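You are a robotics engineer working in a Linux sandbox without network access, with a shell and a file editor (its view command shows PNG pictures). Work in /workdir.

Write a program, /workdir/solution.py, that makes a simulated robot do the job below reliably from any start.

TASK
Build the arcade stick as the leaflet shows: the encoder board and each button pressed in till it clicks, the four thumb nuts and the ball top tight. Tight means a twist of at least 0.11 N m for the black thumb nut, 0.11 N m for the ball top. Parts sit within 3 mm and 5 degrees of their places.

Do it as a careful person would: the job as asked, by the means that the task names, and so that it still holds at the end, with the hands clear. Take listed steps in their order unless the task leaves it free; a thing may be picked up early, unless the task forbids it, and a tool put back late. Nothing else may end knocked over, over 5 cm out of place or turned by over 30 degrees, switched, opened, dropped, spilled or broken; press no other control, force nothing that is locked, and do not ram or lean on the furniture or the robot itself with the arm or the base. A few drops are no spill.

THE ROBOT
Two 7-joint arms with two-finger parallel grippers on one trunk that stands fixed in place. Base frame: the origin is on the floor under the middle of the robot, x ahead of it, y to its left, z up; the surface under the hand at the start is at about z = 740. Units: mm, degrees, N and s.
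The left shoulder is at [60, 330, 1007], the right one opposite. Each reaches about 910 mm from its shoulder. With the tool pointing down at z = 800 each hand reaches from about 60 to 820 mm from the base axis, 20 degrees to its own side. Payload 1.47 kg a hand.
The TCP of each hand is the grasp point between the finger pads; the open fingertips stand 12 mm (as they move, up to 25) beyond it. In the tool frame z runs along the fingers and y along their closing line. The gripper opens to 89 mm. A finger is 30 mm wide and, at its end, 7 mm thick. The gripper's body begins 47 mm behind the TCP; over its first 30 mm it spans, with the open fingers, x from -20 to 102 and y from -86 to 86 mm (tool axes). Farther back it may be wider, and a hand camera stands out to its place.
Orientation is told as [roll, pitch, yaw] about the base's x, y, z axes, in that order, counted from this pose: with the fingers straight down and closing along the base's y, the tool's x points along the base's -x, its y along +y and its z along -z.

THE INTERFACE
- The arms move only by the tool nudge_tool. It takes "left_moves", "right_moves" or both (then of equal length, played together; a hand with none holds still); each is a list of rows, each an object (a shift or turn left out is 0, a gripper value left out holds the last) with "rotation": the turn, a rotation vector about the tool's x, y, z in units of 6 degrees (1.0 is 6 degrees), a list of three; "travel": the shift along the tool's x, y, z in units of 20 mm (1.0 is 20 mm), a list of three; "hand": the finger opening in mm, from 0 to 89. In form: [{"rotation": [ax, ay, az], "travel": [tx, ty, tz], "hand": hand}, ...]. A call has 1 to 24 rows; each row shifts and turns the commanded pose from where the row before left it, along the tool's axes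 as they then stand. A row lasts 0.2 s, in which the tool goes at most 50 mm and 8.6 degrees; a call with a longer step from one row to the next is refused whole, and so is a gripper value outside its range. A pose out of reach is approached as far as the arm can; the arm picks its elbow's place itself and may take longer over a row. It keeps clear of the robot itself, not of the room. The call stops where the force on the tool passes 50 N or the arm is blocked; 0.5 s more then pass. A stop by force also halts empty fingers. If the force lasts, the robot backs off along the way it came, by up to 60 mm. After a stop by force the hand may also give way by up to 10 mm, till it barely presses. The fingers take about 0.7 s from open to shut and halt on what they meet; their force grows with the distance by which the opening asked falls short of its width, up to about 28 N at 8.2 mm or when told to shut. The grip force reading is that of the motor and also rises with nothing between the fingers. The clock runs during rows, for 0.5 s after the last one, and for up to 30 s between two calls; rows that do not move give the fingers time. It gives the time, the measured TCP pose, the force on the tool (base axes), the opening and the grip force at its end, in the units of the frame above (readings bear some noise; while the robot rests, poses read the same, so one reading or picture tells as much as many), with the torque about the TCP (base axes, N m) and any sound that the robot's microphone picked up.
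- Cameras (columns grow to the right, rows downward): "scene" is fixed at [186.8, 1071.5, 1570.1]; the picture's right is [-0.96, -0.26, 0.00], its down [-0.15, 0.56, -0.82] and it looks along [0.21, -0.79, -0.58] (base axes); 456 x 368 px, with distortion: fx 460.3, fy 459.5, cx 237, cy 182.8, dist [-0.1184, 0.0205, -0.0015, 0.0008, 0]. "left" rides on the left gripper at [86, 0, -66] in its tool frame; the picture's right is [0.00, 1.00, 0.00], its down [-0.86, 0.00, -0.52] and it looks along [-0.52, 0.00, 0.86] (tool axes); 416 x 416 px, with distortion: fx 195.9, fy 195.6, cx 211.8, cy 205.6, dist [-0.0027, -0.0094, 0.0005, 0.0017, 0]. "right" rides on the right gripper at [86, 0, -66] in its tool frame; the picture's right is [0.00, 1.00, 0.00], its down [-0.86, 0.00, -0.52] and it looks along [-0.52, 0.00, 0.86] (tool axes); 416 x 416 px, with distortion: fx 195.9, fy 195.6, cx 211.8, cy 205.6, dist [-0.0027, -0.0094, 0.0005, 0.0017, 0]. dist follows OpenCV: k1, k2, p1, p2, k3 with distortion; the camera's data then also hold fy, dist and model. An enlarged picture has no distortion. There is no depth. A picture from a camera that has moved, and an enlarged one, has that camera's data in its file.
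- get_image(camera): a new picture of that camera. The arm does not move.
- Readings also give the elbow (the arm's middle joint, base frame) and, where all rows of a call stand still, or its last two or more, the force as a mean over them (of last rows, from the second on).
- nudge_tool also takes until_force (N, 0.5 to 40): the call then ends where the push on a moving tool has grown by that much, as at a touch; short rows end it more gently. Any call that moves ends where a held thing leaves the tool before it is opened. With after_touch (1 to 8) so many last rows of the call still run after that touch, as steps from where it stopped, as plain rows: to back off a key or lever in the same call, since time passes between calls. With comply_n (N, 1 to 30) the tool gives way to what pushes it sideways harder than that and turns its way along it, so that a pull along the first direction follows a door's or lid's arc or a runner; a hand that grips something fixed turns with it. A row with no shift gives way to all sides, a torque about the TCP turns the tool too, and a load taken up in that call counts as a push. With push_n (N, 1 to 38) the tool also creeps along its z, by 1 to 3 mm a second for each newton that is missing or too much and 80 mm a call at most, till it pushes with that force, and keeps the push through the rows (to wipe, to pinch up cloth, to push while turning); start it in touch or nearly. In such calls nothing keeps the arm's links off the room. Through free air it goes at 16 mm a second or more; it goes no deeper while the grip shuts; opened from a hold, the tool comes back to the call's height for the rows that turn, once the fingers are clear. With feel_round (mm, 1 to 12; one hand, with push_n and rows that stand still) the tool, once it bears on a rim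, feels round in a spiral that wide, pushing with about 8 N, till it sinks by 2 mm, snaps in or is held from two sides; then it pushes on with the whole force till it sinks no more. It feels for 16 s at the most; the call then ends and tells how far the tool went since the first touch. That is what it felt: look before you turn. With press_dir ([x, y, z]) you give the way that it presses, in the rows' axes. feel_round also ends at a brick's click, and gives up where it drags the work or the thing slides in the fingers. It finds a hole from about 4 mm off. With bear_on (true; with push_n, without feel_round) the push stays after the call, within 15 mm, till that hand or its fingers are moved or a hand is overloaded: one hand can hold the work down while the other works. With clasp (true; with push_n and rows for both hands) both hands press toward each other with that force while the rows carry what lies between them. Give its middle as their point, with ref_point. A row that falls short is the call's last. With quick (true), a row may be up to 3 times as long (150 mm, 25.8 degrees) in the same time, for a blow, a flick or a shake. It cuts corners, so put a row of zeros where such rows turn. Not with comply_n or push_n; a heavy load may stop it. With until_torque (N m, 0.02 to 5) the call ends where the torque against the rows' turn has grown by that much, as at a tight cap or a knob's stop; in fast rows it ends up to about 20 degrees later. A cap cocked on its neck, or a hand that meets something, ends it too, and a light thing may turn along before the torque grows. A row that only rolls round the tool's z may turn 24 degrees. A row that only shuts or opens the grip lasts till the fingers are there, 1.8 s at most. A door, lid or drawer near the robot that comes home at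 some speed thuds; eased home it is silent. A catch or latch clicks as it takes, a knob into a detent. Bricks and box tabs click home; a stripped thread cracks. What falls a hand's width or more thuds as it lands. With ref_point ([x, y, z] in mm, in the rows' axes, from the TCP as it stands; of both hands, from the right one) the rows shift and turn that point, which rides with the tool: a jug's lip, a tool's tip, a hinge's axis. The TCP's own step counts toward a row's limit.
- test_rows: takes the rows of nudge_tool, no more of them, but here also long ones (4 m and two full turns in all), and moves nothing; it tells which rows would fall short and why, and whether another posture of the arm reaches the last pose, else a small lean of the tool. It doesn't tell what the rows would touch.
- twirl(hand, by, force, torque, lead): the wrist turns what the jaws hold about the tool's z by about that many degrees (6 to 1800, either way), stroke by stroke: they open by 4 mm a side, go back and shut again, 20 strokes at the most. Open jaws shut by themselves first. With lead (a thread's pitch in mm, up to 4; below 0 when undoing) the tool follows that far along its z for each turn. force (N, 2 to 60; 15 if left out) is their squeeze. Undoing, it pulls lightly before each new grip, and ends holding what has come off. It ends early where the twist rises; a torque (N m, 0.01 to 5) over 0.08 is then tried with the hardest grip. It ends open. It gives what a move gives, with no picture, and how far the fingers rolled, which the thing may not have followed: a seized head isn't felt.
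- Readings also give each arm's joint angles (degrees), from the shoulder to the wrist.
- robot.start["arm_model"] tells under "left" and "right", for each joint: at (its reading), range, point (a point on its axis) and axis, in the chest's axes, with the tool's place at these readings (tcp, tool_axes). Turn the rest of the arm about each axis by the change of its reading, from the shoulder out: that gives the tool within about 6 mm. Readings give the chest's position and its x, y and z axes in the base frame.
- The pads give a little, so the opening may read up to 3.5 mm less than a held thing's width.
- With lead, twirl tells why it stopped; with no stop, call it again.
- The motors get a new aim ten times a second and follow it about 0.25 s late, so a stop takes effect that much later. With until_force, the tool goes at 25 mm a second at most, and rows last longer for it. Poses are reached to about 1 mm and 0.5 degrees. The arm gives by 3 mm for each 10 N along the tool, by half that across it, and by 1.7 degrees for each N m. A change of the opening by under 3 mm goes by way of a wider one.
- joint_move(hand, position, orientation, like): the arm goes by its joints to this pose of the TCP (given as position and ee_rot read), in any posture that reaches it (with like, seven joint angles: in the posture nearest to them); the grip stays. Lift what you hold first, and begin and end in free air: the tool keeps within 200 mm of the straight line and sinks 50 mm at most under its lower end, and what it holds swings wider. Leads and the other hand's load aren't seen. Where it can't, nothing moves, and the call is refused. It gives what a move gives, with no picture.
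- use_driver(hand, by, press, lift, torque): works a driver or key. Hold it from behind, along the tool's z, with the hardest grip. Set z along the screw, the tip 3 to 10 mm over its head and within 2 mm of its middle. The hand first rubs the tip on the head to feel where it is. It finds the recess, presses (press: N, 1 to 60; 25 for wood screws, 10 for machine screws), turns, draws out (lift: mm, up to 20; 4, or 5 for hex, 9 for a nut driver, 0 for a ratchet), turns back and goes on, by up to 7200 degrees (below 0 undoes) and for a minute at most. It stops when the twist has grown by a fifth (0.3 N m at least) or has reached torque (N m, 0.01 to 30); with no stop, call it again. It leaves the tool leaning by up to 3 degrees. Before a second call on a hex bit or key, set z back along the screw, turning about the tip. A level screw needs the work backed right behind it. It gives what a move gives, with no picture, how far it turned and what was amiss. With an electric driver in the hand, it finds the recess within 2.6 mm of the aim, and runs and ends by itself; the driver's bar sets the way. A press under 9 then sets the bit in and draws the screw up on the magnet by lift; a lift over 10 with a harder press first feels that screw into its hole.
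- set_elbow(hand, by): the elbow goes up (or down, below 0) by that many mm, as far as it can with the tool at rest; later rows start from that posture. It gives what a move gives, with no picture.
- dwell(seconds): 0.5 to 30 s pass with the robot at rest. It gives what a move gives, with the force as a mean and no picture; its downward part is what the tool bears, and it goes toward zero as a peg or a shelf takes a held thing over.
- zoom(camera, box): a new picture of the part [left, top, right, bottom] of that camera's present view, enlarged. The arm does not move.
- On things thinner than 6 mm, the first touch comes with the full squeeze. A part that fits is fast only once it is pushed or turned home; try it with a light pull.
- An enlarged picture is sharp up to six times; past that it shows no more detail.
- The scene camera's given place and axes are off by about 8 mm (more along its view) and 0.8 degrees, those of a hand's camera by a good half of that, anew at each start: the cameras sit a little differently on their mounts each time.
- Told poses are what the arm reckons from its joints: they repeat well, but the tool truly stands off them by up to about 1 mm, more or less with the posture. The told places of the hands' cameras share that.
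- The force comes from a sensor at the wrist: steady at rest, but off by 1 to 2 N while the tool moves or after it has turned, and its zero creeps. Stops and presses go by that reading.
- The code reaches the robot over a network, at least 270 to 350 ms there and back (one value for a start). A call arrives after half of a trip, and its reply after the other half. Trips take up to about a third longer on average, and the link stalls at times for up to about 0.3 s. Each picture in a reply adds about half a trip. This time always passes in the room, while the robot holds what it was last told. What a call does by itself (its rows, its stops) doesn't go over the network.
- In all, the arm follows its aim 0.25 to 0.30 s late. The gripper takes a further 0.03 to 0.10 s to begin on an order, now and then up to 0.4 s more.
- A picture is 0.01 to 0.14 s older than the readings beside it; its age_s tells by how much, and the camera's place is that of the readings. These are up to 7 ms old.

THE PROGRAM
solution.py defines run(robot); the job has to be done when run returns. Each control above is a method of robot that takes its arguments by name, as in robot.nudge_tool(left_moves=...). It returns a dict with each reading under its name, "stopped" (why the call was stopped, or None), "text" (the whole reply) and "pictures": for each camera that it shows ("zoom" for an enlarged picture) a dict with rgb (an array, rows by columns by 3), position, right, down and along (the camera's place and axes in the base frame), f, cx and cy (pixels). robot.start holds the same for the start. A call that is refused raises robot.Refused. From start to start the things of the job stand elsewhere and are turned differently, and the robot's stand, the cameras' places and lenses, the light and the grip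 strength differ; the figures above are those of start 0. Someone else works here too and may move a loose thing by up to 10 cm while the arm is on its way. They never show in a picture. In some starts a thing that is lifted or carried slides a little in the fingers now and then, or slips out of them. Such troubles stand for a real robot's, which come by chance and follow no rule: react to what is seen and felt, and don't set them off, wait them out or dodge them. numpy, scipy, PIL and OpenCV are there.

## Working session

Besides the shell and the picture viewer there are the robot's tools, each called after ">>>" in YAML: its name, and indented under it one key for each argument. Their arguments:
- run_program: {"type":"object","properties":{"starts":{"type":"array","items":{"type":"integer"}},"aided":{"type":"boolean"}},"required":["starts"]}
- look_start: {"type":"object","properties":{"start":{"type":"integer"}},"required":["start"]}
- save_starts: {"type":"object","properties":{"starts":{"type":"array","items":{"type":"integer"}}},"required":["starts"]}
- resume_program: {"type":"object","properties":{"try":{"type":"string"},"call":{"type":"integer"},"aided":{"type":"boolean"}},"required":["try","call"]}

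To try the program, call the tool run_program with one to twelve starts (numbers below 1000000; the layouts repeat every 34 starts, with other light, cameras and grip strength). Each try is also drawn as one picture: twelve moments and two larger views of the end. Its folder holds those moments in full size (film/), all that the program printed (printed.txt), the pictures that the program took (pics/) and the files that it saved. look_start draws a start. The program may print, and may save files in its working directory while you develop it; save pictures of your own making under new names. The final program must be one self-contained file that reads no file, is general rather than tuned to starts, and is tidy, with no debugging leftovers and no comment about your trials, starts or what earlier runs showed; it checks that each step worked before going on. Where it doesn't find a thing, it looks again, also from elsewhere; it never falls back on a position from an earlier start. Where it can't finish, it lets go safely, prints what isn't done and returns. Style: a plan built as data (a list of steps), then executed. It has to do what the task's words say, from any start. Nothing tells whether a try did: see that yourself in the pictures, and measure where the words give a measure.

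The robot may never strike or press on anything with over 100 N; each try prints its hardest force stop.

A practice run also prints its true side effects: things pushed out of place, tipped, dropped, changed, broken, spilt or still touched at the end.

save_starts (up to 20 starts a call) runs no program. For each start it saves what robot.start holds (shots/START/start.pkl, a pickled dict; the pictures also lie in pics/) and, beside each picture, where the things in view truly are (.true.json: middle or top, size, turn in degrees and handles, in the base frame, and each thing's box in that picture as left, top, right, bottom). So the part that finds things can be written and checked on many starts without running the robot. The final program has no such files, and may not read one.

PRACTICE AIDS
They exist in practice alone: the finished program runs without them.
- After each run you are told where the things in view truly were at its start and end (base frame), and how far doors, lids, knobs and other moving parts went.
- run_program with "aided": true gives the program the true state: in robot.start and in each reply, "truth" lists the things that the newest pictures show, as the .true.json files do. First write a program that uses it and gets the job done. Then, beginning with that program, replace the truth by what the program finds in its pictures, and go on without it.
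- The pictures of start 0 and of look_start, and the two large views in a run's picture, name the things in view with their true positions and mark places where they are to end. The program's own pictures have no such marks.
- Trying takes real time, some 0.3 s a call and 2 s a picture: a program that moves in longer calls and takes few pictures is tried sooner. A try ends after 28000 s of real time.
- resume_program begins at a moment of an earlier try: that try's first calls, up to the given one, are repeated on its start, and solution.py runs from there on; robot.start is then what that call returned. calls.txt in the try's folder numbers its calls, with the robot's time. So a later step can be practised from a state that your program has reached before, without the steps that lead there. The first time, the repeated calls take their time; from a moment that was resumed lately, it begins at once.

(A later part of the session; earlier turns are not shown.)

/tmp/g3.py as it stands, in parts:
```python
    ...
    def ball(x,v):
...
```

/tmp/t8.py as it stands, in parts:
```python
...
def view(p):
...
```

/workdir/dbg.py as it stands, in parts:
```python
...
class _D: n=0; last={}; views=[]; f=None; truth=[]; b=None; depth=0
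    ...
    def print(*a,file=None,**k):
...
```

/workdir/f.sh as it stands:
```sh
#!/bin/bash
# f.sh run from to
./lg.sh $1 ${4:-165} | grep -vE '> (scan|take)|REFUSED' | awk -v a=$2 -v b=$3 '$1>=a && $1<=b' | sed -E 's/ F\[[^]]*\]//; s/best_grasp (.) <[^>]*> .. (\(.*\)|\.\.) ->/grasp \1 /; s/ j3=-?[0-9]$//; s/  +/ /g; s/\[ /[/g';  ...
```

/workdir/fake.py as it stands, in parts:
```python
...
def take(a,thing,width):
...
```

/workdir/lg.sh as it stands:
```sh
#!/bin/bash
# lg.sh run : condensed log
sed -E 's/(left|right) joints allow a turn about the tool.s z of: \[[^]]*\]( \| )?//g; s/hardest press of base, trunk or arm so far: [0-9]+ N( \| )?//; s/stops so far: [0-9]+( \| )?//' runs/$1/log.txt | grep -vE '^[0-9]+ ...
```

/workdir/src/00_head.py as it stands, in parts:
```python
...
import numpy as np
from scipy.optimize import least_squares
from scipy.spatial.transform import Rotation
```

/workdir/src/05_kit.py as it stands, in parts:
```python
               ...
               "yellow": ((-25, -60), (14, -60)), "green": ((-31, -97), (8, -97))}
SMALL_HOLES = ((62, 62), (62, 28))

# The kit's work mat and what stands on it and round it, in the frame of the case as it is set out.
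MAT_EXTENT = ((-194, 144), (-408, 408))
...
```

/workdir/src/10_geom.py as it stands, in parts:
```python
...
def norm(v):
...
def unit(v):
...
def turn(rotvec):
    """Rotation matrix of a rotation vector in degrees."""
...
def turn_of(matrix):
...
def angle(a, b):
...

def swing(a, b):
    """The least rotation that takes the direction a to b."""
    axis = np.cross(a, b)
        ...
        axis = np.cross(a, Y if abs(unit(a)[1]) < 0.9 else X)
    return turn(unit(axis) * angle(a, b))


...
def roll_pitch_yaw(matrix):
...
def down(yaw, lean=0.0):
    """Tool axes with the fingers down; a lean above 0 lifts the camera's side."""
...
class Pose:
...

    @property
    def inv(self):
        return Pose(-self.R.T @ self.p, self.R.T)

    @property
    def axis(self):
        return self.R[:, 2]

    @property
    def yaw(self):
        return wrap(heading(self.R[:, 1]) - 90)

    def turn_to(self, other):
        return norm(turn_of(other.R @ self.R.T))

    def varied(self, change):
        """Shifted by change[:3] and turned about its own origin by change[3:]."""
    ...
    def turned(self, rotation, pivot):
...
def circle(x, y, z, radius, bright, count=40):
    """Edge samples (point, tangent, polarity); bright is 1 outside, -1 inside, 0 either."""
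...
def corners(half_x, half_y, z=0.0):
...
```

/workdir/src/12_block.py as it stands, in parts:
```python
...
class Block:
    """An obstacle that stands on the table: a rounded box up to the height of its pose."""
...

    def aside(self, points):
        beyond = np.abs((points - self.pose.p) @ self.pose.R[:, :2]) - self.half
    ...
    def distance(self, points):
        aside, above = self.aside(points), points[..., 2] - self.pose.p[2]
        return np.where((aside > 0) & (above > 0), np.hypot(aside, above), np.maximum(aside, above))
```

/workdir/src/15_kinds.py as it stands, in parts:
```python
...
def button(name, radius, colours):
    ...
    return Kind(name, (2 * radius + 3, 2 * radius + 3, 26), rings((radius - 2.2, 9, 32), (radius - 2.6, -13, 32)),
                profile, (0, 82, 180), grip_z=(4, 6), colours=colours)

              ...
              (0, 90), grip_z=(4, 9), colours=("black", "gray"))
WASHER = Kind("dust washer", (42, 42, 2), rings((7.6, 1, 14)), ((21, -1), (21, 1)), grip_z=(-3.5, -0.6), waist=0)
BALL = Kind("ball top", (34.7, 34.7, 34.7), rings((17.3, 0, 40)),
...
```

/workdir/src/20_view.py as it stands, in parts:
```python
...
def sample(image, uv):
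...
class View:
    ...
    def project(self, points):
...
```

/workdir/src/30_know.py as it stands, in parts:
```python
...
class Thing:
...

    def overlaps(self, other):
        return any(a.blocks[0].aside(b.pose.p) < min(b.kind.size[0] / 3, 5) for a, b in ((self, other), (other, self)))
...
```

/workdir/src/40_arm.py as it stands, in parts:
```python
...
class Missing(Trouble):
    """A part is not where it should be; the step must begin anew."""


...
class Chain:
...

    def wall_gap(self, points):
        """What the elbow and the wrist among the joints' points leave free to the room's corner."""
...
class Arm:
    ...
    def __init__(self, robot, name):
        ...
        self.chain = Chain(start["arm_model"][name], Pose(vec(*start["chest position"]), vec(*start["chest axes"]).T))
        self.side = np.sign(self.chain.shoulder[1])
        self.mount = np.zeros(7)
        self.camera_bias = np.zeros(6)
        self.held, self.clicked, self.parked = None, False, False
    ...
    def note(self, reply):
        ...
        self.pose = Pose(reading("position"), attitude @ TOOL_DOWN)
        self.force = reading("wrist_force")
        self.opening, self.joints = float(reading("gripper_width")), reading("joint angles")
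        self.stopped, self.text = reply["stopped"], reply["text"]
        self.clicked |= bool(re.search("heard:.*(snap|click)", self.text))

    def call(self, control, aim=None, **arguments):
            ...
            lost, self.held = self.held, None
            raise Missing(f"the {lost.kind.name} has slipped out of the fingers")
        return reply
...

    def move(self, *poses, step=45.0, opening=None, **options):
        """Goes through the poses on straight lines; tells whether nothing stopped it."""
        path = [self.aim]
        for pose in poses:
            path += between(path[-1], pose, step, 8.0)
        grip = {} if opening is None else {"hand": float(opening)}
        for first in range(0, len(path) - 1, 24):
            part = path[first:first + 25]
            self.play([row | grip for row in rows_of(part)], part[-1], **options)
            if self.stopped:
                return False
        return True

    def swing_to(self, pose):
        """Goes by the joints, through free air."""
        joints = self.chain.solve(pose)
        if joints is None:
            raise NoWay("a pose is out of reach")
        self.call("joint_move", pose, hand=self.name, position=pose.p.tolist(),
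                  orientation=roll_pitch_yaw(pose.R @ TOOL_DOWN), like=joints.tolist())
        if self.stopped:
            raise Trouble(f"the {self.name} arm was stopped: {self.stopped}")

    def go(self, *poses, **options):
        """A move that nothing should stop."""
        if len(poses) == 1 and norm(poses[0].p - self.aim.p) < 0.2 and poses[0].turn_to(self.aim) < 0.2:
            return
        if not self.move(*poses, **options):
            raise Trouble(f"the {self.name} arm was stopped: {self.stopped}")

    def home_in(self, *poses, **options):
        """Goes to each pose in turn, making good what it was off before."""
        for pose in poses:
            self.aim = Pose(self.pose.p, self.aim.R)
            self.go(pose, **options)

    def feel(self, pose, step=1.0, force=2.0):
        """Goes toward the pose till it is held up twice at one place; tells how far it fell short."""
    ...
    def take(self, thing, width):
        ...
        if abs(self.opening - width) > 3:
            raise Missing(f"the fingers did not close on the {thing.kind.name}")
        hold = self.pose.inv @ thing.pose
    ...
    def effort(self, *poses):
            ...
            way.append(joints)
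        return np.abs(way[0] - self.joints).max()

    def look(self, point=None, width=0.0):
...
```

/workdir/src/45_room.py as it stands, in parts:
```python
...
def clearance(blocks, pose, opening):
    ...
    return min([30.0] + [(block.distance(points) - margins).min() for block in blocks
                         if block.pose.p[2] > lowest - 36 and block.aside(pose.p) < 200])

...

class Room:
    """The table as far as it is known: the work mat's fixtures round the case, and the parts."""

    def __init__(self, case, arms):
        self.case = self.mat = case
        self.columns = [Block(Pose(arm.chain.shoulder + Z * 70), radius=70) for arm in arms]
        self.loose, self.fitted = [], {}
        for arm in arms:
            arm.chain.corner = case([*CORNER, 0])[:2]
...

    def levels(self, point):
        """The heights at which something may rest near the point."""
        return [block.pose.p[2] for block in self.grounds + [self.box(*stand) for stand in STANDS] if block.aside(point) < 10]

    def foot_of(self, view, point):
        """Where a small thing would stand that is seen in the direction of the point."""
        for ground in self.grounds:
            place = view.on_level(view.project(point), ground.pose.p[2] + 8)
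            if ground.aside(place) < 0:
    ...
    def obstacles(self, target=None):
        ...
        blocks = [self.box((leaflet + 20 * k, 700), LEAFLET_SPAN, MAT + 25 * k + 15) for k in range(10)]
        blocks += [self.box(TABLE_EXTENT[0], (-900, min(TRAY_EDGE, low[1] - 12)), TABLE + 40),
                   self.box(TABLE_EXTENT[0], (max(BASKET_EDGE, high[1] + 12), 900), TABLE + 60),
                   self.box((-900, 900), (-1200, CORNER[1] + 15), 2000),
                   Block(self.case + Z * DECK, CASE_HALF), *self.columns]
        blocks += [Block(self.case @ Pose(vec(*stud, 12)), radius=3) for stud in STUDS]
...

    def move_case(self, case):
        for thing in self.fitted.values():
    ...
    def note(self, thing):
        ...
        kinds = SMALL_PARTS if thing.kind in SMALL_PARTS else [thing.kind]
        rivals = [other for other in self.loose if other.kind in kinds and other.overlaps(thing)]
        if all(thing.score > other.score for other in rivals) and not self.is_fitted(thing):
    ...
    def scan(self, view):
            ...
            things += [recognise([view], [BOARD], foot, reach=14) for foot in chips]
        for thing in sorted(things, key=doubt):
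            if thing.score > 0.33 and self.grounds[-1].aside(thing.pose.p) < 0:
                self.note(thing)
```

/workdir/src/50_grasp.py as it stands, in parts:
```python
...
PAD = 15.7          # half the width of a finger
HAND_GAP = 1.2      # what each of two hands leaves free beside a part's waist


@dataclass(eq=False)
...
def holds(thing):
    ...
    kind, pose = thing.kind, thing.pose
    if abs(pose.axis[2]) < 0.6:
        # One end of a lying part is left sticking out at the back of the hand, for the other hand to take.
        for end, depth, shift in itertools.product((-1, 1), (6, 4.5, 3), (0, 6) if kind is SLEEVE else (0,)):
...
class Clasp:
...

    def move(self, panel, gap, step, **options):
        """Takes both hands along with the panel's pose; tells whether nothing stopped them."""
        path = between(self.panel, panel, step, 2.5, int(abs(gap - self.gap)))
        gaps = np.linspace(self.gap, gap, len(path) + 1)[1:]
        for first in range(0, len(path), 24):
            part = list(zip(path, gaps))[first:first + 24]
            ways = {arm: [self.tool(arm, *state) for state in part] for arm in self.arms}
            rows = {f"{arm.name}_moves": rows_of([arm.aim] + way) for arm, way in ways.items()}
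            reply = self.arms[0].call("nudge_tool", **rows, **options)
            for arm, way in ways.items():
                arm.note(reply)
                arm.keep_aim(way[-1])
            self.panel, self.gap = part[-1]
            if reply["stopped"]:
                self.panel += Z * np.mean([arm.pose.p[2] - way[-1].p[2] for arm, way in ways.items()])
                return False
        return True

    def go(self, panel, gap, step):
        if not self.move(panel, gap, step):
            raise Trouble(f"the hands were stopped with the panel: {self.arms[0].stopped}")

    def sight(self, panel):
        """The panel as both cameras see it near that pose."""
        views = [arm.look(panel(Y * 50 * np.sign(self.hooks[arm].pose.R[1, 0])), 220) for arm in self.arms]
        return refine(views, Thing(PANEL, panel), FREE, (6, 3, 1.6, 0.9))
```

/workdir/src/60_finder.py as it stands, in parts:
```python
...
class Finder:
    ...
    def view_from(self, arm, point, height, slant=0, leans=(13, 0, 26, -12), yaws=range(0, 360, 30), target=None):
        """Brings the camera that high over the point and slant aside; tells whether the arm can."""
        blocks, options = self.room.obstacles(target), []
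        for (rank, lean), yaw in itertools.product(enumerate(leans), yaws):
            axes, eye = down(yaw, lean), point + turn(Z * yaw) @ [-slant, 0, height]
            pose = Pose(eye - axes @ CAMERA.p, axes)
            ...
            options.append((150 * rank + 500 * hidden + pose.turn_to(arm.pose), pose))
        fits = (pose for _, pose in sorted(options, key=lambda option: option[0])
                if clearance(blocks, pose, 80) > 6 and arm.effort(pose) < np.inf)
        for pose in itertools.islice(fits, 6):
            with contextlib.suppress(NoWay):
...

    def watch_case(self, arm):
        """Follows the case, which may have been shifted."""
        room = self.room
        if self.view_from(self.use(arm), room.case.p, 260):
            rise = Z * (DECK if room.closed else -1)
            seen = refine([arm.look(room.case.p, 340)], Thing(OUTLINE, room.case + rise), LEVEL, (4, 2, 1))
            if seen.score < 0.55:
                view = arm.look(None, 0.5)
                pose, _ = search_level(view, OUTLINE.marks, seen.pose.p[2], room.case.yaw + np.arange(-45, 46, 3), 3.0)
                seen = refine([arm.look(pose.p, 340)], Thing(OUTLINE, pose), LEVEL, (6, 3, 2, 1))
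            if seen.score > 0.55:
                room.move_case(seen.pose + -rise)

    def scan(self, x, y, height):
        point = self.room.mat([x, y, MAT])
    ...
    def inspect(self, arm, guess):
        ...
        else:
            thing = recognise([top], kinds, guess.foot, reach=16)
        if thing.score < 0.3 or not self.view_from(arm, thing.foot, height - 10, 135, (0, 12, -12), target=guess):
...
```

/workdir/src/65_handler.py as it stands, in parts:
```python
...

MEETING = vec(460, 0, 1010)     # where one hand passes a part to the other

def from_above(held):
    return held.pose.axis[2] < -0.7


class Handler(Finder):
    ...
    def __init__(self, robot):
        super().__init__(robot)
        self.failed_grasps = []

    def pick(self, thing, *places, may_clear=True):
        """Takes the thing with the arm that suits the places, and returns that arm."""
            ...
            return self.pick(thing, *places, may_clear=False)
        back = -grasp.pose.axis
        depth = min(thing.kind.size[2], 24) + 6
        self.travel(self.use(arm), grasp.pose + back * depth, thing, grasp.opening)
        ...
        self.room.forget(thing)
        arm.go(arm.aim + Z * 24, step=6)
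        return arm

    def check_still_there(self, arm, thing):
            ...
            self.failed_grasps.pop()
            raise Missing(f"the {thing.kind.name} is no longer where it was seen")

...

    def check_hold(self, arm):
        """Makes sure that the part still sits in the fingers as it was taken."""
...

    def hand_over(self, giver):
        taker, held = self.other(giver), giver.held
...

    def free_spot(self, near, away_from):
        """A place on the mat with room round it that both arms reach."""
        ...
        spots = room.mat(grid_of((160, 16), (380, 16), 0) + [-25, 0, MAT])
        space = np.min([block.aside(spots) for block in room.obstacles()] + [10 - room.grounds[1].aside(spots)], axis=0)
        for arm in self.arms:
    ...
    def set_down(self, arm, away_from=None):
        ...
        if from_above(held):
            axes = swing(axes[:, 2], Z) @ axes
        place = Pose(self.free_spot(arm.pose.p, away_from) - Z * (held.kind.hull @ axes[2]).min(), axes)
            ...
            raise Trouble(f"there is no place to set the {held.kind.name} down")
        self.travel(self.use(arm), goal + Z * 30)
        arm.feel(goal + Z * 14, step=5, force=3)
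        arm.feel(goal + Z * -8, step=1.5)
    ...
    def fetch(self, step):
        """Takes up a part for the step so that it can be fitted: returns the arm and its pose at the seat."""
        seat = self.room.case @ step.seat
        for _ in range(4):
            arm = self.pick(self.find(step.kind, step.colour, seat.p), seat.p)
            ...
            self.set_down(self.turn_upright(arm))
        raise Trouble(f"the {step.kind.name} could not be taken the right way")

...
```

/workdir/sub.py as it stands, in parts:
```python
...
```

```bash
cd /workdir
for s in 17 5 21 26 27 28 1; do ./lg.sh 019_start$s 190 | grep -E 'ball' | grep -E 'inspect|in_fingers' | sed "s/^/$s: /"; done; ./lg.sh 019_start17 120 | awk '$1>535' | grep still
```

```text
17: 535 1203s inspect R <red large [ 260.7 -350.6  753.1] t0 0.64> -> <red ball [ 259.1 -350.5  757.4] t0 0.60>  
17: 554 1245s inspect R <red ball [ 521.2 -134.3  768.4] t0 1.00> -> <red ball [ 521.1 -133.5  768.4] t0 0.85>  
17: 565 1266s in_fingers v565 <red ball [429.9 181.5 884.2] t0 1.00> -> <red ball [430.9 181.3 883.9] t0 0.87>  
17: 622 1364s inspect R <red ball [ 521.3 -118.6  768.5] t0 1.00> -> <red ball [ 521.9 -119.   768.4] t0 0.78>  
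17: 633 1383s in_fingers v633 <red ball [430.6 181.5 883.5] t0 1.00> -> <red ball [431.5 181.5 883.1] t0 0.88>  
17: 690 1482s inspect R <red ball [ 521.4 -118.5  768.1] t0 1.00> -> <red ball [ 522.4 -118.9  768.4] t0 0.84>  
17: 701 1504s in_fingers v701 <red ball [428.6 183.6 884.5] t0 1.00> -> <red ball [429.7 183.4 884.1] t0 0.86>  
5: 547 1200s inspect L <red ball [457.4 -85.  768.5] t0 0.72> -> <red ball [455.7 -84.4 768.5] t0 0.74>  
5: 558 1221s in_fingers v558 <red ball [429.  183.5 883.4] t0 1.00> -> <red ball [429.5 182.9 882.8] t0 0.94>  
21: 191 386s inspect L <red large [307.  102.1 764.1] t180 0.64> -> <red ball [305.8 100.9 768.3] t0 0.64>  
21: 429 929s inspect L <red ball [305.8 100.9 768.3] t0 1.00> -> <red ball [305.8 101.5 768.3] t0 0.87>  
21: 441 951s in_fingers v441 <red ball [428.8 183.7 883.6] t0 1.00> -> <red ball [429.3 183.4 883.1] t0 0.86>  
26: 411 1084s inspect L <red large [ 248.4 -253.8  764.1] t0 0.67> -> <red ball [ 247.7 -254.8  768.4] t0 0.77>  
26: 422 1104s in_fingers v422 <red ball [429.  184.8 882.9] t0 1.00> -> <red ball [429.8 184.4 881.9] t0 0.90>  
27: 418 926s inspect R <red large [ 575.3 -429.9  753. ] t0 0.64> -> <red ball [ 574.9 -429.5  757.2] t0 0.59>  
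27: 429 945s in_fingers v429 <red ball [478.4  82.8 883.9] t0 1.00> -> <red ball [478.5  82.6 884. ] t0 0.88>  
28: 528 1205s inspect L <red large [ 242.9 -263.   764.1] t0 0.62> -> <red ball [ 241.8 -263.8  768.4] t0 0.72>  
28: 539 1227s in_fingers v539 <red ball [426.3 188.1 884.1] t0 1.00> -> <red ball [425.7 187.4 884.4] t0 0.85>  
1: 469 1164s inspect R <red ball [ 521.9 -371.4  757. ] t0 0.63> -> <red ball [ 523.7 -371.9  757. ] t0 0.75>  
1: 480 1184s in_fingers v480 <red ball [479.1 132.9 884.1] t0 1.00> -> <red ball [479.1 133.5 883.7] t0 0.90>  
539 1215s still (v539) [-0.2  0.1  0. ] 0.65
557 1251s still (v557) [-0.1 -1.1  0. ] 0.77
625 1370s still (v625) [0. 1. 0.] 0.83
693 1489s still (v693) [0.5 0.8 0. ] 0.84
```

```bash
cd /workdir && export OMP_NUM_THREADS=1 OPENBLAS_NUM_THREADS=1 && python3 vw.py 6 220 019_start17:534,535,539,553,554,557,565,621,622,625,633,689,690,693,701 019_start27:417,418,429 019_start1:468,469,480 019_start5:546,547,558
```

```text
(no output)
```

View /workdir/my/m.png

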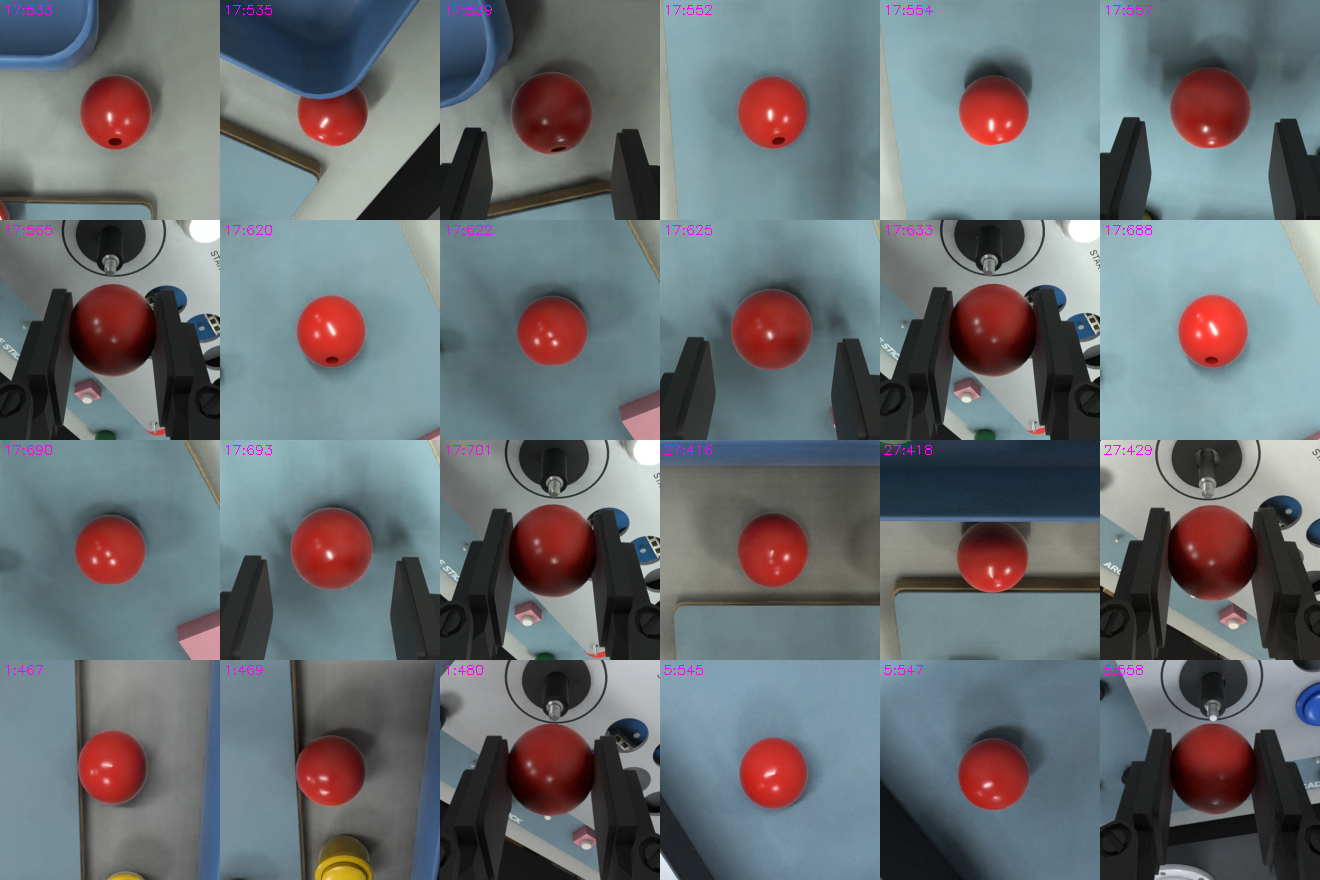

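```bash
cd /workdir && export OMP_NUM_THREADS=1 OPENBLAS_NUM_THREADS=1 && cat >> src/30_know.py <<'EOF'


def dark_spot(view, ball):
    """The direction from the ball's middle to the spot that looks most like its hole, and how dark that is."""
    radius, spots = ball.kind.size[0] / 2, grid_of((68, 1.5), (68, 1.5), 0)
    turns = swing(Z, view.pose.p - ball.pose.p) @ Rotation.from_rotvec(spots[norm(spots) < 68], degrees=True).as_matrix()

    def reds(*spans):
        ways = unit(np.vstack([circle(0, 0, radius, span, 0, 12)[:, :3] for span in spans]))
        return sample(view.rgb, view.project(ball.pose.p + radius * ways @ turns.transpose(0, 2, 1)))[..., 0]
    darkness = 1 - (reds(1.2, 2.2).mean(1) + 8) / (np.percentile(reds(4.6), 20, axis=1) + 8)
    return turns[darkness.argmax(), :, 2], darkness.max()


def with_hole(views, ball):
    """The ball with its axis through the hole that one of the views shows; None if they show none."""
    way, darkness = max((dark_spot(view, ball) for view in views), key=lambda spot: spot[1])
    return replace(ball, pose=Pose(ball.pose.p, swing(-Z, way))) if darkness > 0.25 else None
EOF
cat > /tmp/t.py <<'EOF'
import sys; sys.path.insert(0,'/workdir')
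from vw import *
for run,items in (('019_start17',[((259.1,-350.5,757.4),(533,535,539)),((521.1,-133.5,768.4),(552,554,557)),((430.9,181.3,883.9),(565,)),((521.9,-119,768.4),(620,622,625)),((522.4,-118.9,768.4),(688,690,693))]),('019_start27',[((574.9,-429.5,757.2),(416,418))]),('019_start1',[((523.7,-371.9,757),(467,469))]),('019_start5',[((455.7,-84.4,768.5),(545,547))])):
    V=views(run)
    for p,ns in items:
        for n in ns:
            w,d=dark_spot(mk(V[n]),Thing(BALL,Pose(vec(*p)))); print(run,n,w,round(angle(w,Z)),round(float(d),2))
EOF
python3 /tmp/t.py
```

```text
019_start17 533 [0.02 0.75 0.66] 48 0.5
019_start17 535 [-0.14 -0.97  0.22] 78 0.13
019_start17 539 [-0.03  0.71  0.71] 45 0.37
019_start17 552 [-0.17  0.71  0.69] 47 0.44
019_start17 554 [0.13 0.13 0.98] 11 -0.01
019_start17 557 [-0.69 -0.5   0.52] 58 0.04
019_start17 565 [ 0.77 -0.37  0.52] 59 0.38
019_start17 620 [-0.34 -0.64  0.69] 47 0.33
019_start17 622 [-0.02  0.37  0.93] 22 -0.01
019_start17 625 [ 0.58 -0.16  0.8 ] 37 0.06
019_start17 688 [-0.39 -0.62  0.68] 47 0.32
019_start17 690 [0.05 0.47 0.88] 28 -0.01
019_start17 693 [ 0.69 -0.25  0.68] 47 0.05
019_start27 416 [ 0.15 -0.9   0.41] 66 0.11
019_start27 418 [-0.06 -0.97  0.22] 77 0.09
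019_start1 467 [ 0.07 -0.92  0.39] 67 0.11
019_start1 469 [ 0.26 -0.91  0.33] 71 0.06
019_start5 545 [-0.11  0.1   0.99] 8 -0.02
019_start5 547 [ 0.09 -0.99  0.08] 85 0.0
```

```bash
cd /workdir && cp -r src src_v019 && cat > /tmp/e1.py <<'EOF'
import sys; sys.path.insert(0,'/workdir')
from sub import *
# ---- geometry
sub('10_geom','''def swing(a, b):
    """The least rotation that takes the direction a to b."""''','''def swing(a, b, most=180):
    """The least rotation that takes the direction a to b, or that many degrees toward it."""''')
sub('10_geom','return turn(unit(axis) * angle(a, b))','return turn(unit(axis) * min(most, angle(a, b)))')
# ---- hole
between('30_know','    def reds(*spans):','def with_hole','''    def ring(span):
        ways = unit(circle(0, 0, radius, span, 0, 12)[:, :3])
        return sample(view.rgb, view.project(ball.pose.p + radius * ways @ turns.transpose(0, 2, 1))).T
    red, green, _ = ring(4.6)
    darkness = 1 - (ring(1.9)[0].mean(0) + 8) / (np.percentile(np.clip(2 * (red - green), 0, red), 20, axis=0) + 8)
    return turns[darkness.argmax(), :, 2], darkness.max()


''')
sub('30_know','darkness > 0.25','darkness > 0.22')
# ---- arm
sub('40_arm','''        self.side = np.sign(self.chain.shoulder[1])
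''','''        self.side = np.sign(self.chain.shoulder[1])
        self.skew = Pose(np.zeros(3))       # where this arm takes the case to be, in the frame that both agree on
''')
sub('40_arm','''        self.force = reading("wrist_force")
        self.opening, self.joints = float(reading("gripper_width")), reading("joint angles")
        self.stopped, self.text = reply["stopped"], reply["text"]
''','''        self.opening, self.joints = float(reading("gripper_width")), reading("joint angles")
        self.stopped, self.text = reply["stopped"], reply["text"]
        self.jolted = "left the tool" in (self.stopped or "")
''')
between('40_arm','    def move(self, *poses','    def go(self','''    def move(self, *poses, step=45.0, opening=None, **options):
        """Goes through the poses on straight lines; tells whether nothing stopped it."""
        grip = {} if opening is None else {"hand": float(opening)}
        for _ in range(40):
            path = [self.aim]
            for pose in poses:
                path += between(path[-1], pose, step, 8.0)
            part = path[:25]
            self.play([row | grip for row in rows_of(part)], part[-1], **options)
            if self.stopped and not self.jolted:
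                break
            poses = path[self.nearest(part):] if self.jolted else path[25:]
            if not poses:
                return True
        return False

    def nearest(self, poses):
        return np.argmin([norm(pose.p - self.pose.p) + pose.turn_to(self.pose) for pose in poses])

    def swing_to(self, pose):
        """Goes by the joints, through free air."""
        joints = self.chain.solve(pose)
        if joints is None:
            raise NoWay("a pose is out of reach")
        for _ in range(3):
            self.call("joint_move", pose, hand=self.name, position=pose.p.tolist(),
                      orientation=roll_pitch_yaw(pose.R @ TOOL_DOWN), like=joints.tolist())
            if not self.jolted:
                break
        if self.stopped:
            raise Trouble(f"the {self.name} arm was stopped: {self.stopped}")

    def roll(self, by):
        count = int(abs(by) / 22) + 1
        self.play([{"rotation": [0, 0, float(by / count / 6)]}] * count, self.aim @ Pose(np.zeros(3), turn(Z * by)))

''')
sub('40_arm','''        return np.abs(way[0] - self.joints).max()
''','''        return np.abs(way[0] - self.joints).max() + 3 * max(0, abs(way[-1][6]) - 100)
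''')
sub('40_arm','''    def wall_gap(self, points):''','''    def wrist_roll(self, joints):
        """How far the last joint has turned the tool about its z."""
        return joints[6] * np.sign(self.axes[6] @ self.tool.axis)

    def wall_gap(self, points):''')
# ---- room
sub('45_room','''class Room:
''','''def low_over(blocks, poses, arm):
    """The poses at the heights at which the hand and its load just pass the blocks, rising and sinking only once."""
    hand, margins = hand_points(round(arm.opening))
    heights = []
    for pose in poses:
        load = replace(arm.held, pose=pose @ arm.held.pose)
        points = np.vstack([pose(hand), load.foot])
        reach = 8 + np.r_[margins, norm((load.hull - load.foot)[:, :2]).max()]
        heights.append(max((block.top + 9 + pose.p[2] - points[block.aside(points) < reach, 2]).max(initial=0) for block in blocks))
    heights = maximum_filter1d(heights, 3)
    heights = np.minimum(np.maximum.accumulate(heights), np.maximum.accumulate(heights[::-1])[::-1])
    return [Pose(vec(*pose.p[:2], height), pose.R) for pose, height in zip(poses, heights)]


class Room:
''')
sub('00_head','from scipy.optimize','from scipy.ndimage import maximum_filter1d\nfrom scipy.optimize')
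sub('12_block','''    def aside(self''','''    @property
    def top(self):
        return self.pose.p[2]

    def aside(self''')
sub('12_block','points[..., 2] - self.pose.p[2]','points[..., 2] - self.top')
sub('45_room','if block.pose.p[2] > lowest - 36','if block.top > lowest - 36')
sub('45_room','''Z * 70), radius=70) for arm in arms]
        self.loose, self.fitted = [], {}
''','''Z * 400), radius=70) for arm in arms]
        self.loose, self.fitted = [], {}
        self.changed = []       # places round which something has moved
        self.empty = []         # places where a guess came to nothing
''')
between('45_room','    def levels(self','    def foot_of','''    def levels(self, point):
        """The heights at which something may rest near the point."""
        blocks = self.grounds + [self.box(*stand) for stand in STANDS]
        cover = max((block.top for block in blocks if block.aside(point) < -14), default=0)
        sunk = [self.case.p[2] + DECK - BUTTON_DEPTH] * any(hole.aside(point) < -5 for hole in self.holes)
        return [block.top for block in blocks if block.aside(point) < 14 and block.top >= cover] + sunk

''')
sub('45_room','''    def levels(self''','''    @property
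    def holes(self):
        """The button holes that are open in the deck."""
        places = [self.case([*hole, DECK]) for hole in sum(LARGE_HOLES.values(), SMALL_HOLES)] * self.closed
        return [Block(Pose(place), radius=15) for place in places
                if all(norm(thing.pose.p - place) > 10 for thing in self.fitted.values() if thing.kind.profile)]

    @property
    def walls(self):
        if self.closed:
            return self.grounds[:1]
        ends = corners(CASE_HALF[0] - 8, CASE_HALF[1] - 8)
        return [Block(self.case @ Pose((a + b) / 2), np.abs(a - b)[:2] / 2 + 8) for a, b in zip(ends, np.roll(ends, 1, 0))] + [
            Block(self.case @ Pose(vec(*SHAFT, -33)), (30, 30))]

    def levels(self''')
sub('45_room','ground.pose.p[2] + 8','ground.top + 8')
sub('45_room','min(TRAY_EDGE, low[1] - 12)','min(TRAY_EDGE, low[1] + 4)')
sub('45_room','max(BASKET_EDGE, high[1] + 12)','max(BASKET_EDGE, high[1] - 4)')
sub('45_room','Block(self.case + Z * DECK, CASE_HALF), *self.columns]','*self.walls, *self.columns]')
sub('45_room','''    def move_case(self''','''    def ways(self, start, end):
        """Lines over the table from start to end, first those that keep off the case, where a fallen part may be lost."""
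        ring, own = vec(*CASE_HALF, 0) + 35, self.case.inv(end)
        side = np.argmax((np.abs(own) - ring)[:2])
        own[side] = np.copysign(ring[side], own[side])
        stations, lines = self.case(corners(*ring[:2])), []
        for count, gate in itertools.product(range(3), ([], [self.case(own)])):
            for stops in itertools.permutations(stations, count):
                ends = [start, *stops, *gate, end]
                lines.append(np.vstack([start] + [np.linspace(a, b, int(norm((b - a)[:2]) / 16) + 2)[1:]
                                                  for a, b in zip(ends, ends[1:])]))
        risks = self.grounds[:1] + self.holes
        return sorted(lines, key=lambda line: len(line) + 2 * sum(np.sum(block.aside(line) < 12) for block in risks))

    def move_case(self''')
sub('45_room','''        rivals = [other''','''        thing.score *= 0.6 if any(norm((place - thing.pose.p)[:2]) < 9 for place in self.empty) else 1
        rivals = [other''')
sub('45_room','''            if thing.score > 0.33 and self.grounds[-1].aside(thing.pose.p) < 0:
''','''            on_seat = thing.kind in (LEVER, WASHER) and norm(self.case.inv(thing.pose.p)[:2] - SHAFT) < 12
            if thing.score > 0.33 and self.grounds[-1].aside(thing.pose.p) < 0 and not on_seat:
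''')
sub('05_kit','''SMALL_HOLES = ((62, 62), (62, 28))
''','''SMALL_HOLES = ((62, 62), (62, 28))
BUTTON_DEPTH = 17.4     # how far a button sinks into its hole before it is pressed
''')
EOF
python3 /tmp/e1.py && python3 /tmp/t.py | awk '{print $2,$(NF-1),$NF}' | tr '\n' ';'; ./f.sh 019_start28 50 68; ./f.sh 019_start28 208 219; ./f.sh 019_start28 486 516
```

```text
533 48 0.5;535 12 -0.02;539 45 0.33;552 47 0.45;554 10 -0.01;557 58 0.04;565 58 0.27;620 47 0.33;622 9 -0.02;625 37 0.04;688 47 0.34;690 29 -0.02;693 47 0.03;416 18 -0.01;418 74 0.01;467 22 -0.02;469 26 -0.01;545 7 -0.03;547 12 -0.01;53 129s ===== fit the encoder board at (0, -42) cpu 34
58 145s inspect R <black encoder [594.4 -301.9 750.1] t4 0.73> -> <blue encoder [594.3 -302.8 750.4] t22 0.80> TRUE[board [0.3 0.2 0.4] t21] 
58 145s grasp R G([610.7 -300.8 772.9]y-140.5t29 c40.7 gap-4.0 o51) 
58 145s grasp L None 
61 156s feel R [621.9 -301.9 793. ]y-140.5t29 -> -0.36 at [0.6 0.4 -0.4]
62 156s still (v62) [0.3 -0.3 0. ] 0.67
65 162s feel R [610.7 -300.8 772.9]y-140.5t29 -> 3.23 at [1.2 -0.3 3. ]
65 162s !! fit the encoder board at (0, -42): the fingers met something beside the encoder board
65 162s > recover 

210 440s inspect R <black thumb [223.4 312.2 747.1] t0 0.69> -> <black thumb [223. 312.7 747.1] t0 0.62> TRUE[nut [0. 0.7 0.1] t0] 
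214 447s inspect R <yellow large [507.9 -350.8 753.1] t180 0.67> -> <yellow large [507.6 -351.6 753.1] t180 0.69> TRUE[button [-0.4 0.4 0.1] t180] 
214 447s grasp R G([507.6 -351.6 778.3]y-105.4t0 c0.2 gap6.3 o41) 
218 457s feel R [507.6 -351.6 808.3]y-105.4t0 -> 6.03 at [0.9 -0. 6. ]
218 457s !! flips: the way to the large button is blocked
218 457s > recover 

486 1128s still (v486) [-0.8 -0.7 0. ] 0.42
488 1131s feel L [286.1 -5. 784.6]y165.0t0 -> -0.21 at [0.5 0.7 -0.2]
494 1140s in_fingers v494 <black dust [426.1 186.1 867. ] t0 1.00> -> <black dust [423.9 185.9 869.2] t0 0.64> TRUE[washer [-2.1 -0.1 -1.8] t2] 
494 1140s !! fit the dust washer at (-4, 78): the dust washer has slid in the fingers
494 1140s > recover 
494 1140s > set_down L
496 1149s feel L [427.2 -215.1 784.4]y150.0t1 -> -0.40 at [1.4 0.6 -0.4]
498 1153s feel L [427.2 -215.1 762.4]y150.0t1 -> 13.00 at [1.1 -0.6 13. ]
505 1167s inspect R <black dust [425.7 -215.1 757.1] t0 1.00> -> <black dust [428.1 -215. 752.1] t0 0.91> TRUE[washer [0.1 -0. 0.1] t0] 
505 1167s best_grasp R <black dust [428.1 -215. 752.1] t0 1.00> .. ([610.7 -300.8 772.9]y-140.5t29,[507.6 -351.6 778.3]y-105.4t0,[507.8 -351.7 778.3]y-60.0t
507 1175s feel R [428.1 -215. 783.5]y-180.0t0 -> -0.31 at [0. 0. -0.3]
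508 1175s still (v508) [0.3 -0.3 0. ] 0.91
510 1178s feel R [428.1 -215. 775.5]y-180.0t0 -> 0.69 at [0.3 0.1 0.7]
511 1180s !! fit the dust washer at (-4, 78): the fingers did not close on the dust washer
511 1180s > recover 
513 1183s nudge_tool stopped in row 3 (right hand): the held thing left the tool; the commanded pose is now the measured one 
513 1183s !! fit the dust washer at (-4, 78): the right arm was stopped: stopped in row 3 (right hand): the held thing left the tool; the commanded pose is now the m
513 1183s ===== fit the ball top at (-4, 78) cpu 81
```

```bash
cd /workdir && cat > /tmp/e2.py <<'EOF'
import sys; sys.path.insert(0,'/workdir')
from sub import *
sub('40_arm','''    """A part is not where it should be; the step must begin anew."""
''','''    """A part has gone astray near a place; the step must begin anew."""

    def __init__(self, text, place):
        super().__init__(text)
        self.place = place
''')
sub('40_arm','has slipped out of the fingers")','has slipped out of the fingers", self.pose.p)')
sub('40_arm','did not close on the {thing.kind.name}")','did not close on the {thing.kind.name}", thing.pose.p)')
sub('15_kinds','(0, 82, 180), grip_z=(4, 6)','(0, 82, 180), grip_z=(0.5, 6.1)')
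sub('15_kinds','grip_z=(-3.5, -0.6)','grip_z=(-3.5, -1.6)')
sub('45_room','''    def ways(self''','''    def overhang(self, thing):
        """The shift that takes the thing from under the rims of the tray and the basket."""
        ys = self.mat.inv(thing.hull)[:, 1]
        return self.mat.R[:, 1] * np.clip(max(0, TRAY_EDGE - ys.min()) + min(0, BASKET_EDGE - ys.max()), -6, 6)

    def ways(self''')
sub('45_room','''        thing.score *= 0.6 if any(norm((place - thing.pose.p)[:2]) < 9 for place in self.empty) else 1
''','')
sub('45_room','''        for thing in sorted(things, key=doubt):
''','''        for thing in sorted(things, key=doubt):
            thing.score *= 0.7 ** sum(norm((place - thing.pose.p)[:2]) < 9 for place in self.empty)
''')
# ---- clasp
between('50_grasp','    def move(self, panel','    def sight','''    def move(self, panel, gap, step, **options):
        """Takes both hands along with the panel's pose; tells whether nothing stopped them."""
        path = between(self.panel, panel, step, 2.5, int(abs(gap - self.gap)))
        states, first = list(zip(path, np.linspace(self.gap, gap, len(path) + 1)[1:])), self.arms[0]
        while part := states[:24]:
            ways = {arm: [self.tool(arm, *state) for state in part] for arm in self.arms}
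            rows = {f"{arm.name}_moves": rows_of([arm.aim] + way) for arm, way in ways.items()}
            reply = first.call("nudge_tool", **rows, **options)
            for arm, way in ways.items():
                arm.note(reply)
                arm.keep_aim(way[-1])
            if first.stopped:
                self.panel, self.gap = part[first.nearest(ways[first])]
                self.panel += Z * np.mean([arm.pose.p[2] - self.tool(arm).p[2] for arm in self.arms])
                return False
            (self.panel, self.gap), states = part[-1], states[24:]
        return True

    def go(self, panel, gap, step):
        """A move that nothing should stop. If the panel rattles in the fingers, it goes on when it is seen there."""
        for _ in range(8):
            if self.move(panel, gap, step):
                return
            if not self.arms[0].jolted or not self.bears_panel():
                break
        raise Trouble(f"the hands were stopped with the panel: {self.arms[0].stopped}")

    def bears_panel(self):
        seen = self.sight(self.panel)
        return seen.score > 0.2 and abs(seen.pose.p[2] - self.panel.p[2]) < 4

''')
# ---- finder
between('60_finder','''        for (rank, lean), yaw in''','''        fits = (''','''        for (rank, lean), yaw, aside in itertools.product(enumerate(leans), yaws, {slant, 0.7 * slant}):
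            axes, eye = down(yaw, lean), point + turn(Z * yaw) @ [-aside, 0, height]
            pose = self.room.above(Pose(eye - axes @ CAMERA.p, axes))
            sight = np.linspace(point + Z * 2, eye, 40)[:20]
            free = min(block.aside(sight[sight[:, 2] < block.top]).min(initial=20) for block in near) if slant > 0 else 20
            options.append((150 * rank + 6 * abs(slant - aside) + 40 * (20 - free) + pose.turn_to(arm.pose), pose))
''')
sub('60_finder','''        blocks, options = self.room.obstacles(target), []
''','''        blocks, options = self.room.obstacles(target), []
        near = sorted((block for block in blocks if block.aside(point) > 0), key=lambda block: block.aside(point))[:6]
''')
sub('60_finder','islice(fits, 6)','islice(fits, 4)')
between('60_finder','    def watch_case','    def scan','''    def watch_case(self, arm):
        """Follows the case, which may have been shifted."""
        room = self.room
        if self.view_from(self.use(arm), room.case.p, 260):
            rise = Z * (DECK if room.closed else -1)
            seen = refine([arm.look(room.case.p, 340)], Thing(OUTLINE, room.case @ arm.skew + rise), LEVEL, (4, 2, 1))
            if seen.score < 0.55:
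                view = arm.look(None, 0.5)
                pose, _ = search_level(view, OUTLINE.marks, seen.pose.p[2], room.case.yaw + np.arange(-45, 46, 3), 3.0)
                seen = refine([arm.look(pose.p, 340)], Thing(OUTLINE, pose), LEVEL, (6, 3, 2, 1))
            if seen.score > 0.55:
                room.move_case((seen.pose + -rise) @ arm.skew.inv)

''')
between('60_finder','''            thing = recognise([top], kinds, guess.foot''',None,'''            feet = [vec(*guess.foot[:2], level) for level in room.levels(guess.foot) if abs(level - guess.foot[2]) > 5]
            thing = min((recognise([top], kinds, foot, reach=16) for foot in [guess.foot] + feet * (guess.score < SURE)), key=doubt)
        if thing.score < 0.3 or not self.view_from(arm, thing.foot, height - 10, 135, (0, 12, -12), target=guess):
            return None
        views = [top, arm.look(thing.pose.p, width)]
        if kind is PANEL:
            thing = refine(views, thing, FREE, (8, 4, 2, 1))
        else:
            thing = recognise(views, kinds, thing.foot, room.levels(thing.foot), reach=8)
        if thing.kind is BALL:
            unmoved = kind is BALL and norm(thing.pose.p - guess.pose.p) < 4
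            thing = with_hole(views, thing) or replace(thing, pose=Pose(thing.pose.p, (guess if unmoved else thing).pose.R))
        return thing if thing.score > 0.3 and thing.colour in (thing.kind.colours or [thing.colour]) else None

    def confirm(self, guess, *places, strict=True):
        """Replaces a guess at a loose part by what is really there, seen by the arm that suits the places."""
        thing = self.inspect(self.by_reach(guess.pose.p, *places)[0], guess)
        self.room.forget(guess)
        if thing and not self.room.is_fitted(thing) and thing.score > strict * (0.48 if thing.lies else 0.38):
            self.room.settle(thing)
            return thing
        self.room.empty.append(guess.pose.p)
        self.room.changed += [guess.pose.p] * bool(guess.score > 0.6)
        return None

    def best_guess(self, kind, colour):
        """The loose thing that is most likely such a part, or None. One that has fallen on the case goes first."""
        def promise(thing):
            if thing.matches(kind, colour):
                return thing.score + (thing.score > 0.55 and room.grounds[0].aside(thing.pose.p) < 0)
            alike = thing.score < SURE and thing.kind in SMALL_PARTS and thing.colour in ([colour] if colour else kind.colours)
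            return 0.8 * thing.score * alike

        room = self.room
        while room.changed:
            self.scan(*np.clip(room.mat.inv(room.changed.pop()), min(SEARCH), max(SEARCH)))
        return max(filter(promise, room.loose), key=promise, default=None)

    def find(self, kind, colour, *places):
        """Such a loose part, freshly seen. Where none is known, it looks over the table again."""
        for viewpoints, strict in ((SEARCH, True), (SURVEY + SEARCH, False)):
            last = self.room.mat.inv(min(self.arms, key=lambda arm: arm.parked).pose.p)
            for viewpoint in [None] + sorted(viewpoints, key=lambda point: norm(point[:2] - last[:2])):
                if viewpoint:
                    self.scan(*viewpoint)
                while guess := self.best_guess(kind, colour):
                    thing = self.confirm(guess, *places, strict=strict)
                    if thing and thing.matches(kind, colour):
                        return thing
            self.room.empty.clear()
        raise Trouble(f"no {colour} {kind.name} is to be found".replace("  ", " "))

    def look_round(self, ball):
        """Seeks the hole of a ball that may have rolled, from low views on four sides."""
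        arm = self.use(self.by_reach(ball.pose.p)[0])
        for yaw in range(0, 360, 90):
            if self.view_from(arm, ball.foot, 170, 220, (-12, 0), (yaw - 20, yaw, yaw + 20), ball):
                if seen := with_hole([arm.look(ball.pose.p, 110)], ball):
                    ball.pose = Pose(ball.pose.p, seen.pose.R)
                    return
''')
sub('30_know','''    def overlaps(self''','''    @property
    def lies(self):
        return abs(self.pose.axis[2]) < 0.6

    def matches(self, kind, colour):
        return self.kind is kind and colour in ("", self.colour)

    def overlaps(self''')
sub('30_know','''    radius, spots = ball.kind''','''    ball = refine([view], ball, LEVEL, (2.5, 1.6, 0.9))
    radius, spots = ball.kind''')
sub('30_know','refine([view], ball, LEVEL, (2.5, 1.6, 0.9))','refine([view], ball, view.pose.R.T[:2] @ FREE[:3], (2.5, 1.6, 0.9))')
sub('50_grasp','''    if abs(pose.axis[2]) < 0.6:
''','''    if kind is BALL:
        pose = Pose(pose.p, swing(Z, pose.axis, BALL_TILT))
    elif thing.lies:
''')
sub('50_grasp','''beside a part's waist
''','''beside a part's waist
BALL_TILT = 30      # how far the hand may lean to take or leave a ball that has rolled
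''')
# ---- handler
sub('65_handler','MEETING = vec(460, 0, 1010)     # where one hand passes a part to the other','MEETING = (-20, -215, 140)      # where one hand passes a part to the other, in the mat\'s frame')
sub('65_handler','''    return held.pose.axis[2] < -0.7
''','''    return held.kind is BALL or held.pose.axis[2] < -0.7


def sits_straight(held, fit):
    """Whether a held part is in line with the tool, and in its middle if it is to be screwed on."""
    return angle(held.pose.axis, -Z) < 3.5 and abs(held.pose.inv.p[:2]).max() < (2 if fit.lead else 13)
''')
sub('65_handler','''        self.failed_grasps = []
''','''        self.failed_grasps = []
        self.attempt = 0        # how often the present step has failed
''')
sub('65_handler','''        back = -grasp.pose.axis
''','''        if grasp.gap < -9:
            self.room.empty.append(thing.pose.p)
            self.room.forget(thing)
            raise Missing(f"there is no room for the fingers round the {thing.kind.name}", thing.pose.p)
        back = -grasp.pose.axis
''')
sub('65_handler','''        arm.go(arm.aim + Z * 24, step=6)
''','''        free = arm.aim + self.room.overhang(thing)
        arm.go(free + Z * 3, free + Z * 24, step=6)
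''')
sub('65_handler','is no longer where it was seen")','is no longer where it was seen", thing.pose.p)')
sub('65_handler','''    def check_hold(self''','''    def carry(self, arm, pose):
        """Takes the held part to the pose, or just above it, low and slowly so that it cannot fall far."""
        room, start = self.room, arm.aim
        blocks = room.blocks() + [room.box((-900, 900), (-900, 900), MAT + 29)]
        change = turn_of(pose.R @ start.R.T)
        for way in room.ways(start.p, pose.p)[:8]:
            poses = low_over(blocks, [Pose(point, turn(change * share) @ start.R)
                                      for point, share in zip(way, np.linspace(0, 1, len(way)))], arm)
            if max(place.p[2] for place in poses) < room.case.p[2] + 130 and arm.effort(*poses[::2], poses[-1]) < np.inf:
                return arm.go(*poses, pose + Z * max(0, poses[-1].p[2] - pose.p[2]), step=17)
        return self.travel(arm, pose)

    def check_hold(self''')
between('65_handler','    def hand_over','    def free_spot','''    def hold_out(self, giver):
        """Holds the part's free end toward the other hand: returns that hand's axes for taking it, and the part."""
        held, side, meeting = giver.held, -giver.side, self.room.mat(MEETING)
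        end_on = abs(held.pose.axis[2]) > 0.7
        axes = turn(X * 90 * side) @ down(180) if end_on else down(90 * side)
        below = [Pose(meeting - Z * 150, down(yaw)) for yaw in (180, 90 * side, giver.aim.yaw)]
        self.carry(giver, min(below, key=lambda pose: giver.effort(pose)))
        self.travel(giver, Pose(meeting - axes @ held.pose.p, axes))
        self.check_hold(giver)
        part = replace(held, pose=giver.pose @ held.pose)
        out = part.pose.axis * np.sign(part.pose.axis[1]) * side
        return swing(Y * side, out) @ turn(X * -90 * side) @ down(180 - 90 * side), part

    def hand_over(self, giver):
        axes, part = self.hold_out(giver)
        taker, out = self.other(giver), -axes[:, 2]
        width = part.kind.width(np.sign(out @ part.pose.axis))
        goal = Pose(part.pose(Z * part.kind.waist) + out * (HAND_GAP + fingertip(width)), axes)
        self.travel(taker, goal + out * 85, opening=max(width + 10, 38))
        try:
            taker.home_in(goal + out * 40, goal + out * 22, step=15)
            if taker.feel(goal, step=2, force=3) > 1.8:
                raise Trouble("the hands could not meet")
            taker.take(part, width)
        except Trouble:
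            taker.grip(width + 10)
            taker.go(goal + out * 85, step=15)
            raise
        giver.release(12)
        giver.go(giver.aim + out * -85, step=15)
        return self.use(taker)

    def look_under(self, arm):
        """Shows the underside of a held ball to the other hand's camera, to learn where its hole is."""
        axes, ball = self.hold_out(arm)
        viewer = self.other(arm)
        self.travel(viewer, Pose(ball.pose.p - axes @ [30, 0, 110], axes), opening=80)
        seen = with_hole([viewer.look(ball.pose.p, 90)], ball)
        self.use(arm).held = replace(ball, pose=arm.pose.inv @ (seen.pose if seen else ball.pose.varied(FREE[3] * 90)))

    def goal_for(self, arm, place, turns, rise=0.0, wrist_free=False):
        """The tool's pose that puts the held part in the place, turned by any of these; None if there is none."""
        blocks, options = self.room.blocks(), []
        for yaw in turns:
            goal = place.turned(turn(Z * yaw), place.p) @ arm.held.pose.inv
            cost = arm.effort(self.room.above(goal, arm.held), goal)
            if cost < np.inf and clearance(self.room.columns, goal, arm.opening) > 5:
                cost += goal.turn_to(arm.pose) + 3 * wrist_free * abs(arm.chain.solve(goal)[6])
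                options.append((cost + 20 * max(0, 4 - clearance(blocks, goal + Z * rise, arm.opening + 8)), goal))
        return min(options, key=lambda option: option[0])[1] if options else None

''')
sub('65_handler','for block in room.obstacles()] +','for block in room.obstacles() + room.grounds[:1]]\n                       +')
sub('65_handler','swing(axes[:, 2], Z) @ axes','swing(axes[:, 2], Z, BALL_TILT if held.kind is BALL else 180) @ axes')
sub('65_handler','''        self.travel(self.use(arm), goal + Z * 30)
''','''        (self.carry if arm.aim.axis[2] < -0.5 else self.travel)(self.use(arm), goal + Z * 30)
''')
between('65_handler','''        seat = self.room.case @ step.seat
        for _ in range(4)''','''        raise Trouble(f"the {step.kind.name} could not''','''        seat, fit = self.room.case @ step.seat, step.fit
        may_have_rolled = step.kind is BALL and self.attempt > 0
        for _ in range(7):
            thing = self.find(step.kind, step.colour, seat.p)
            if may_have_rolled and angle(thing.pose.axis, Z) < 1:
                self.look_round(thing)
            arm = self.pick(thing, seat.p)
            if may_have_rolled and sits_straight(arm.held, fit):
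                self.look_under(arm)
            if sits_straight(arm.held, fit):
                turns = range(0, 360, step.kind.symmetry or 15)
                if goal := self.goal_for(arm, self.room.case @ arm.skew @ step.seat, turns, fit.deepest, fit.lead > 0):
                    return arm, goal
            self.set_down(self.turn_upright(arm))
''')
EOF
python3 /tmp/e2.py && grep -n "Missing(" src/*.py | grep -v ", " 
```

```text
src/40_arm.py:17:class Missing(Trouble):
src/70_builder.py:55:            raise Missing(f"the {step.kind.name} is no longer in the hand")
src/70_builder.py:58:            raise Missing(f"the {step.kind.name} did not click")
src/70_builder.py:71:            raise Missing("the button is not in its hole")
src/70_builder.py:76:            raise Missing("the button does not go into its hole")
src/70_builder.py:93:            raise Missing(f"the {kind.name} is not on its thread")
src/70_builder.py:103:            raise Missing(f"the {step.kind.name} is not on its thread")
src/70_builder.py:117:            raise Missing(f"the {step.kind.name} does not sit in its seat")
src/70_builder.py:148:            raise Missing("the panel is no longer where it was seen")
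```

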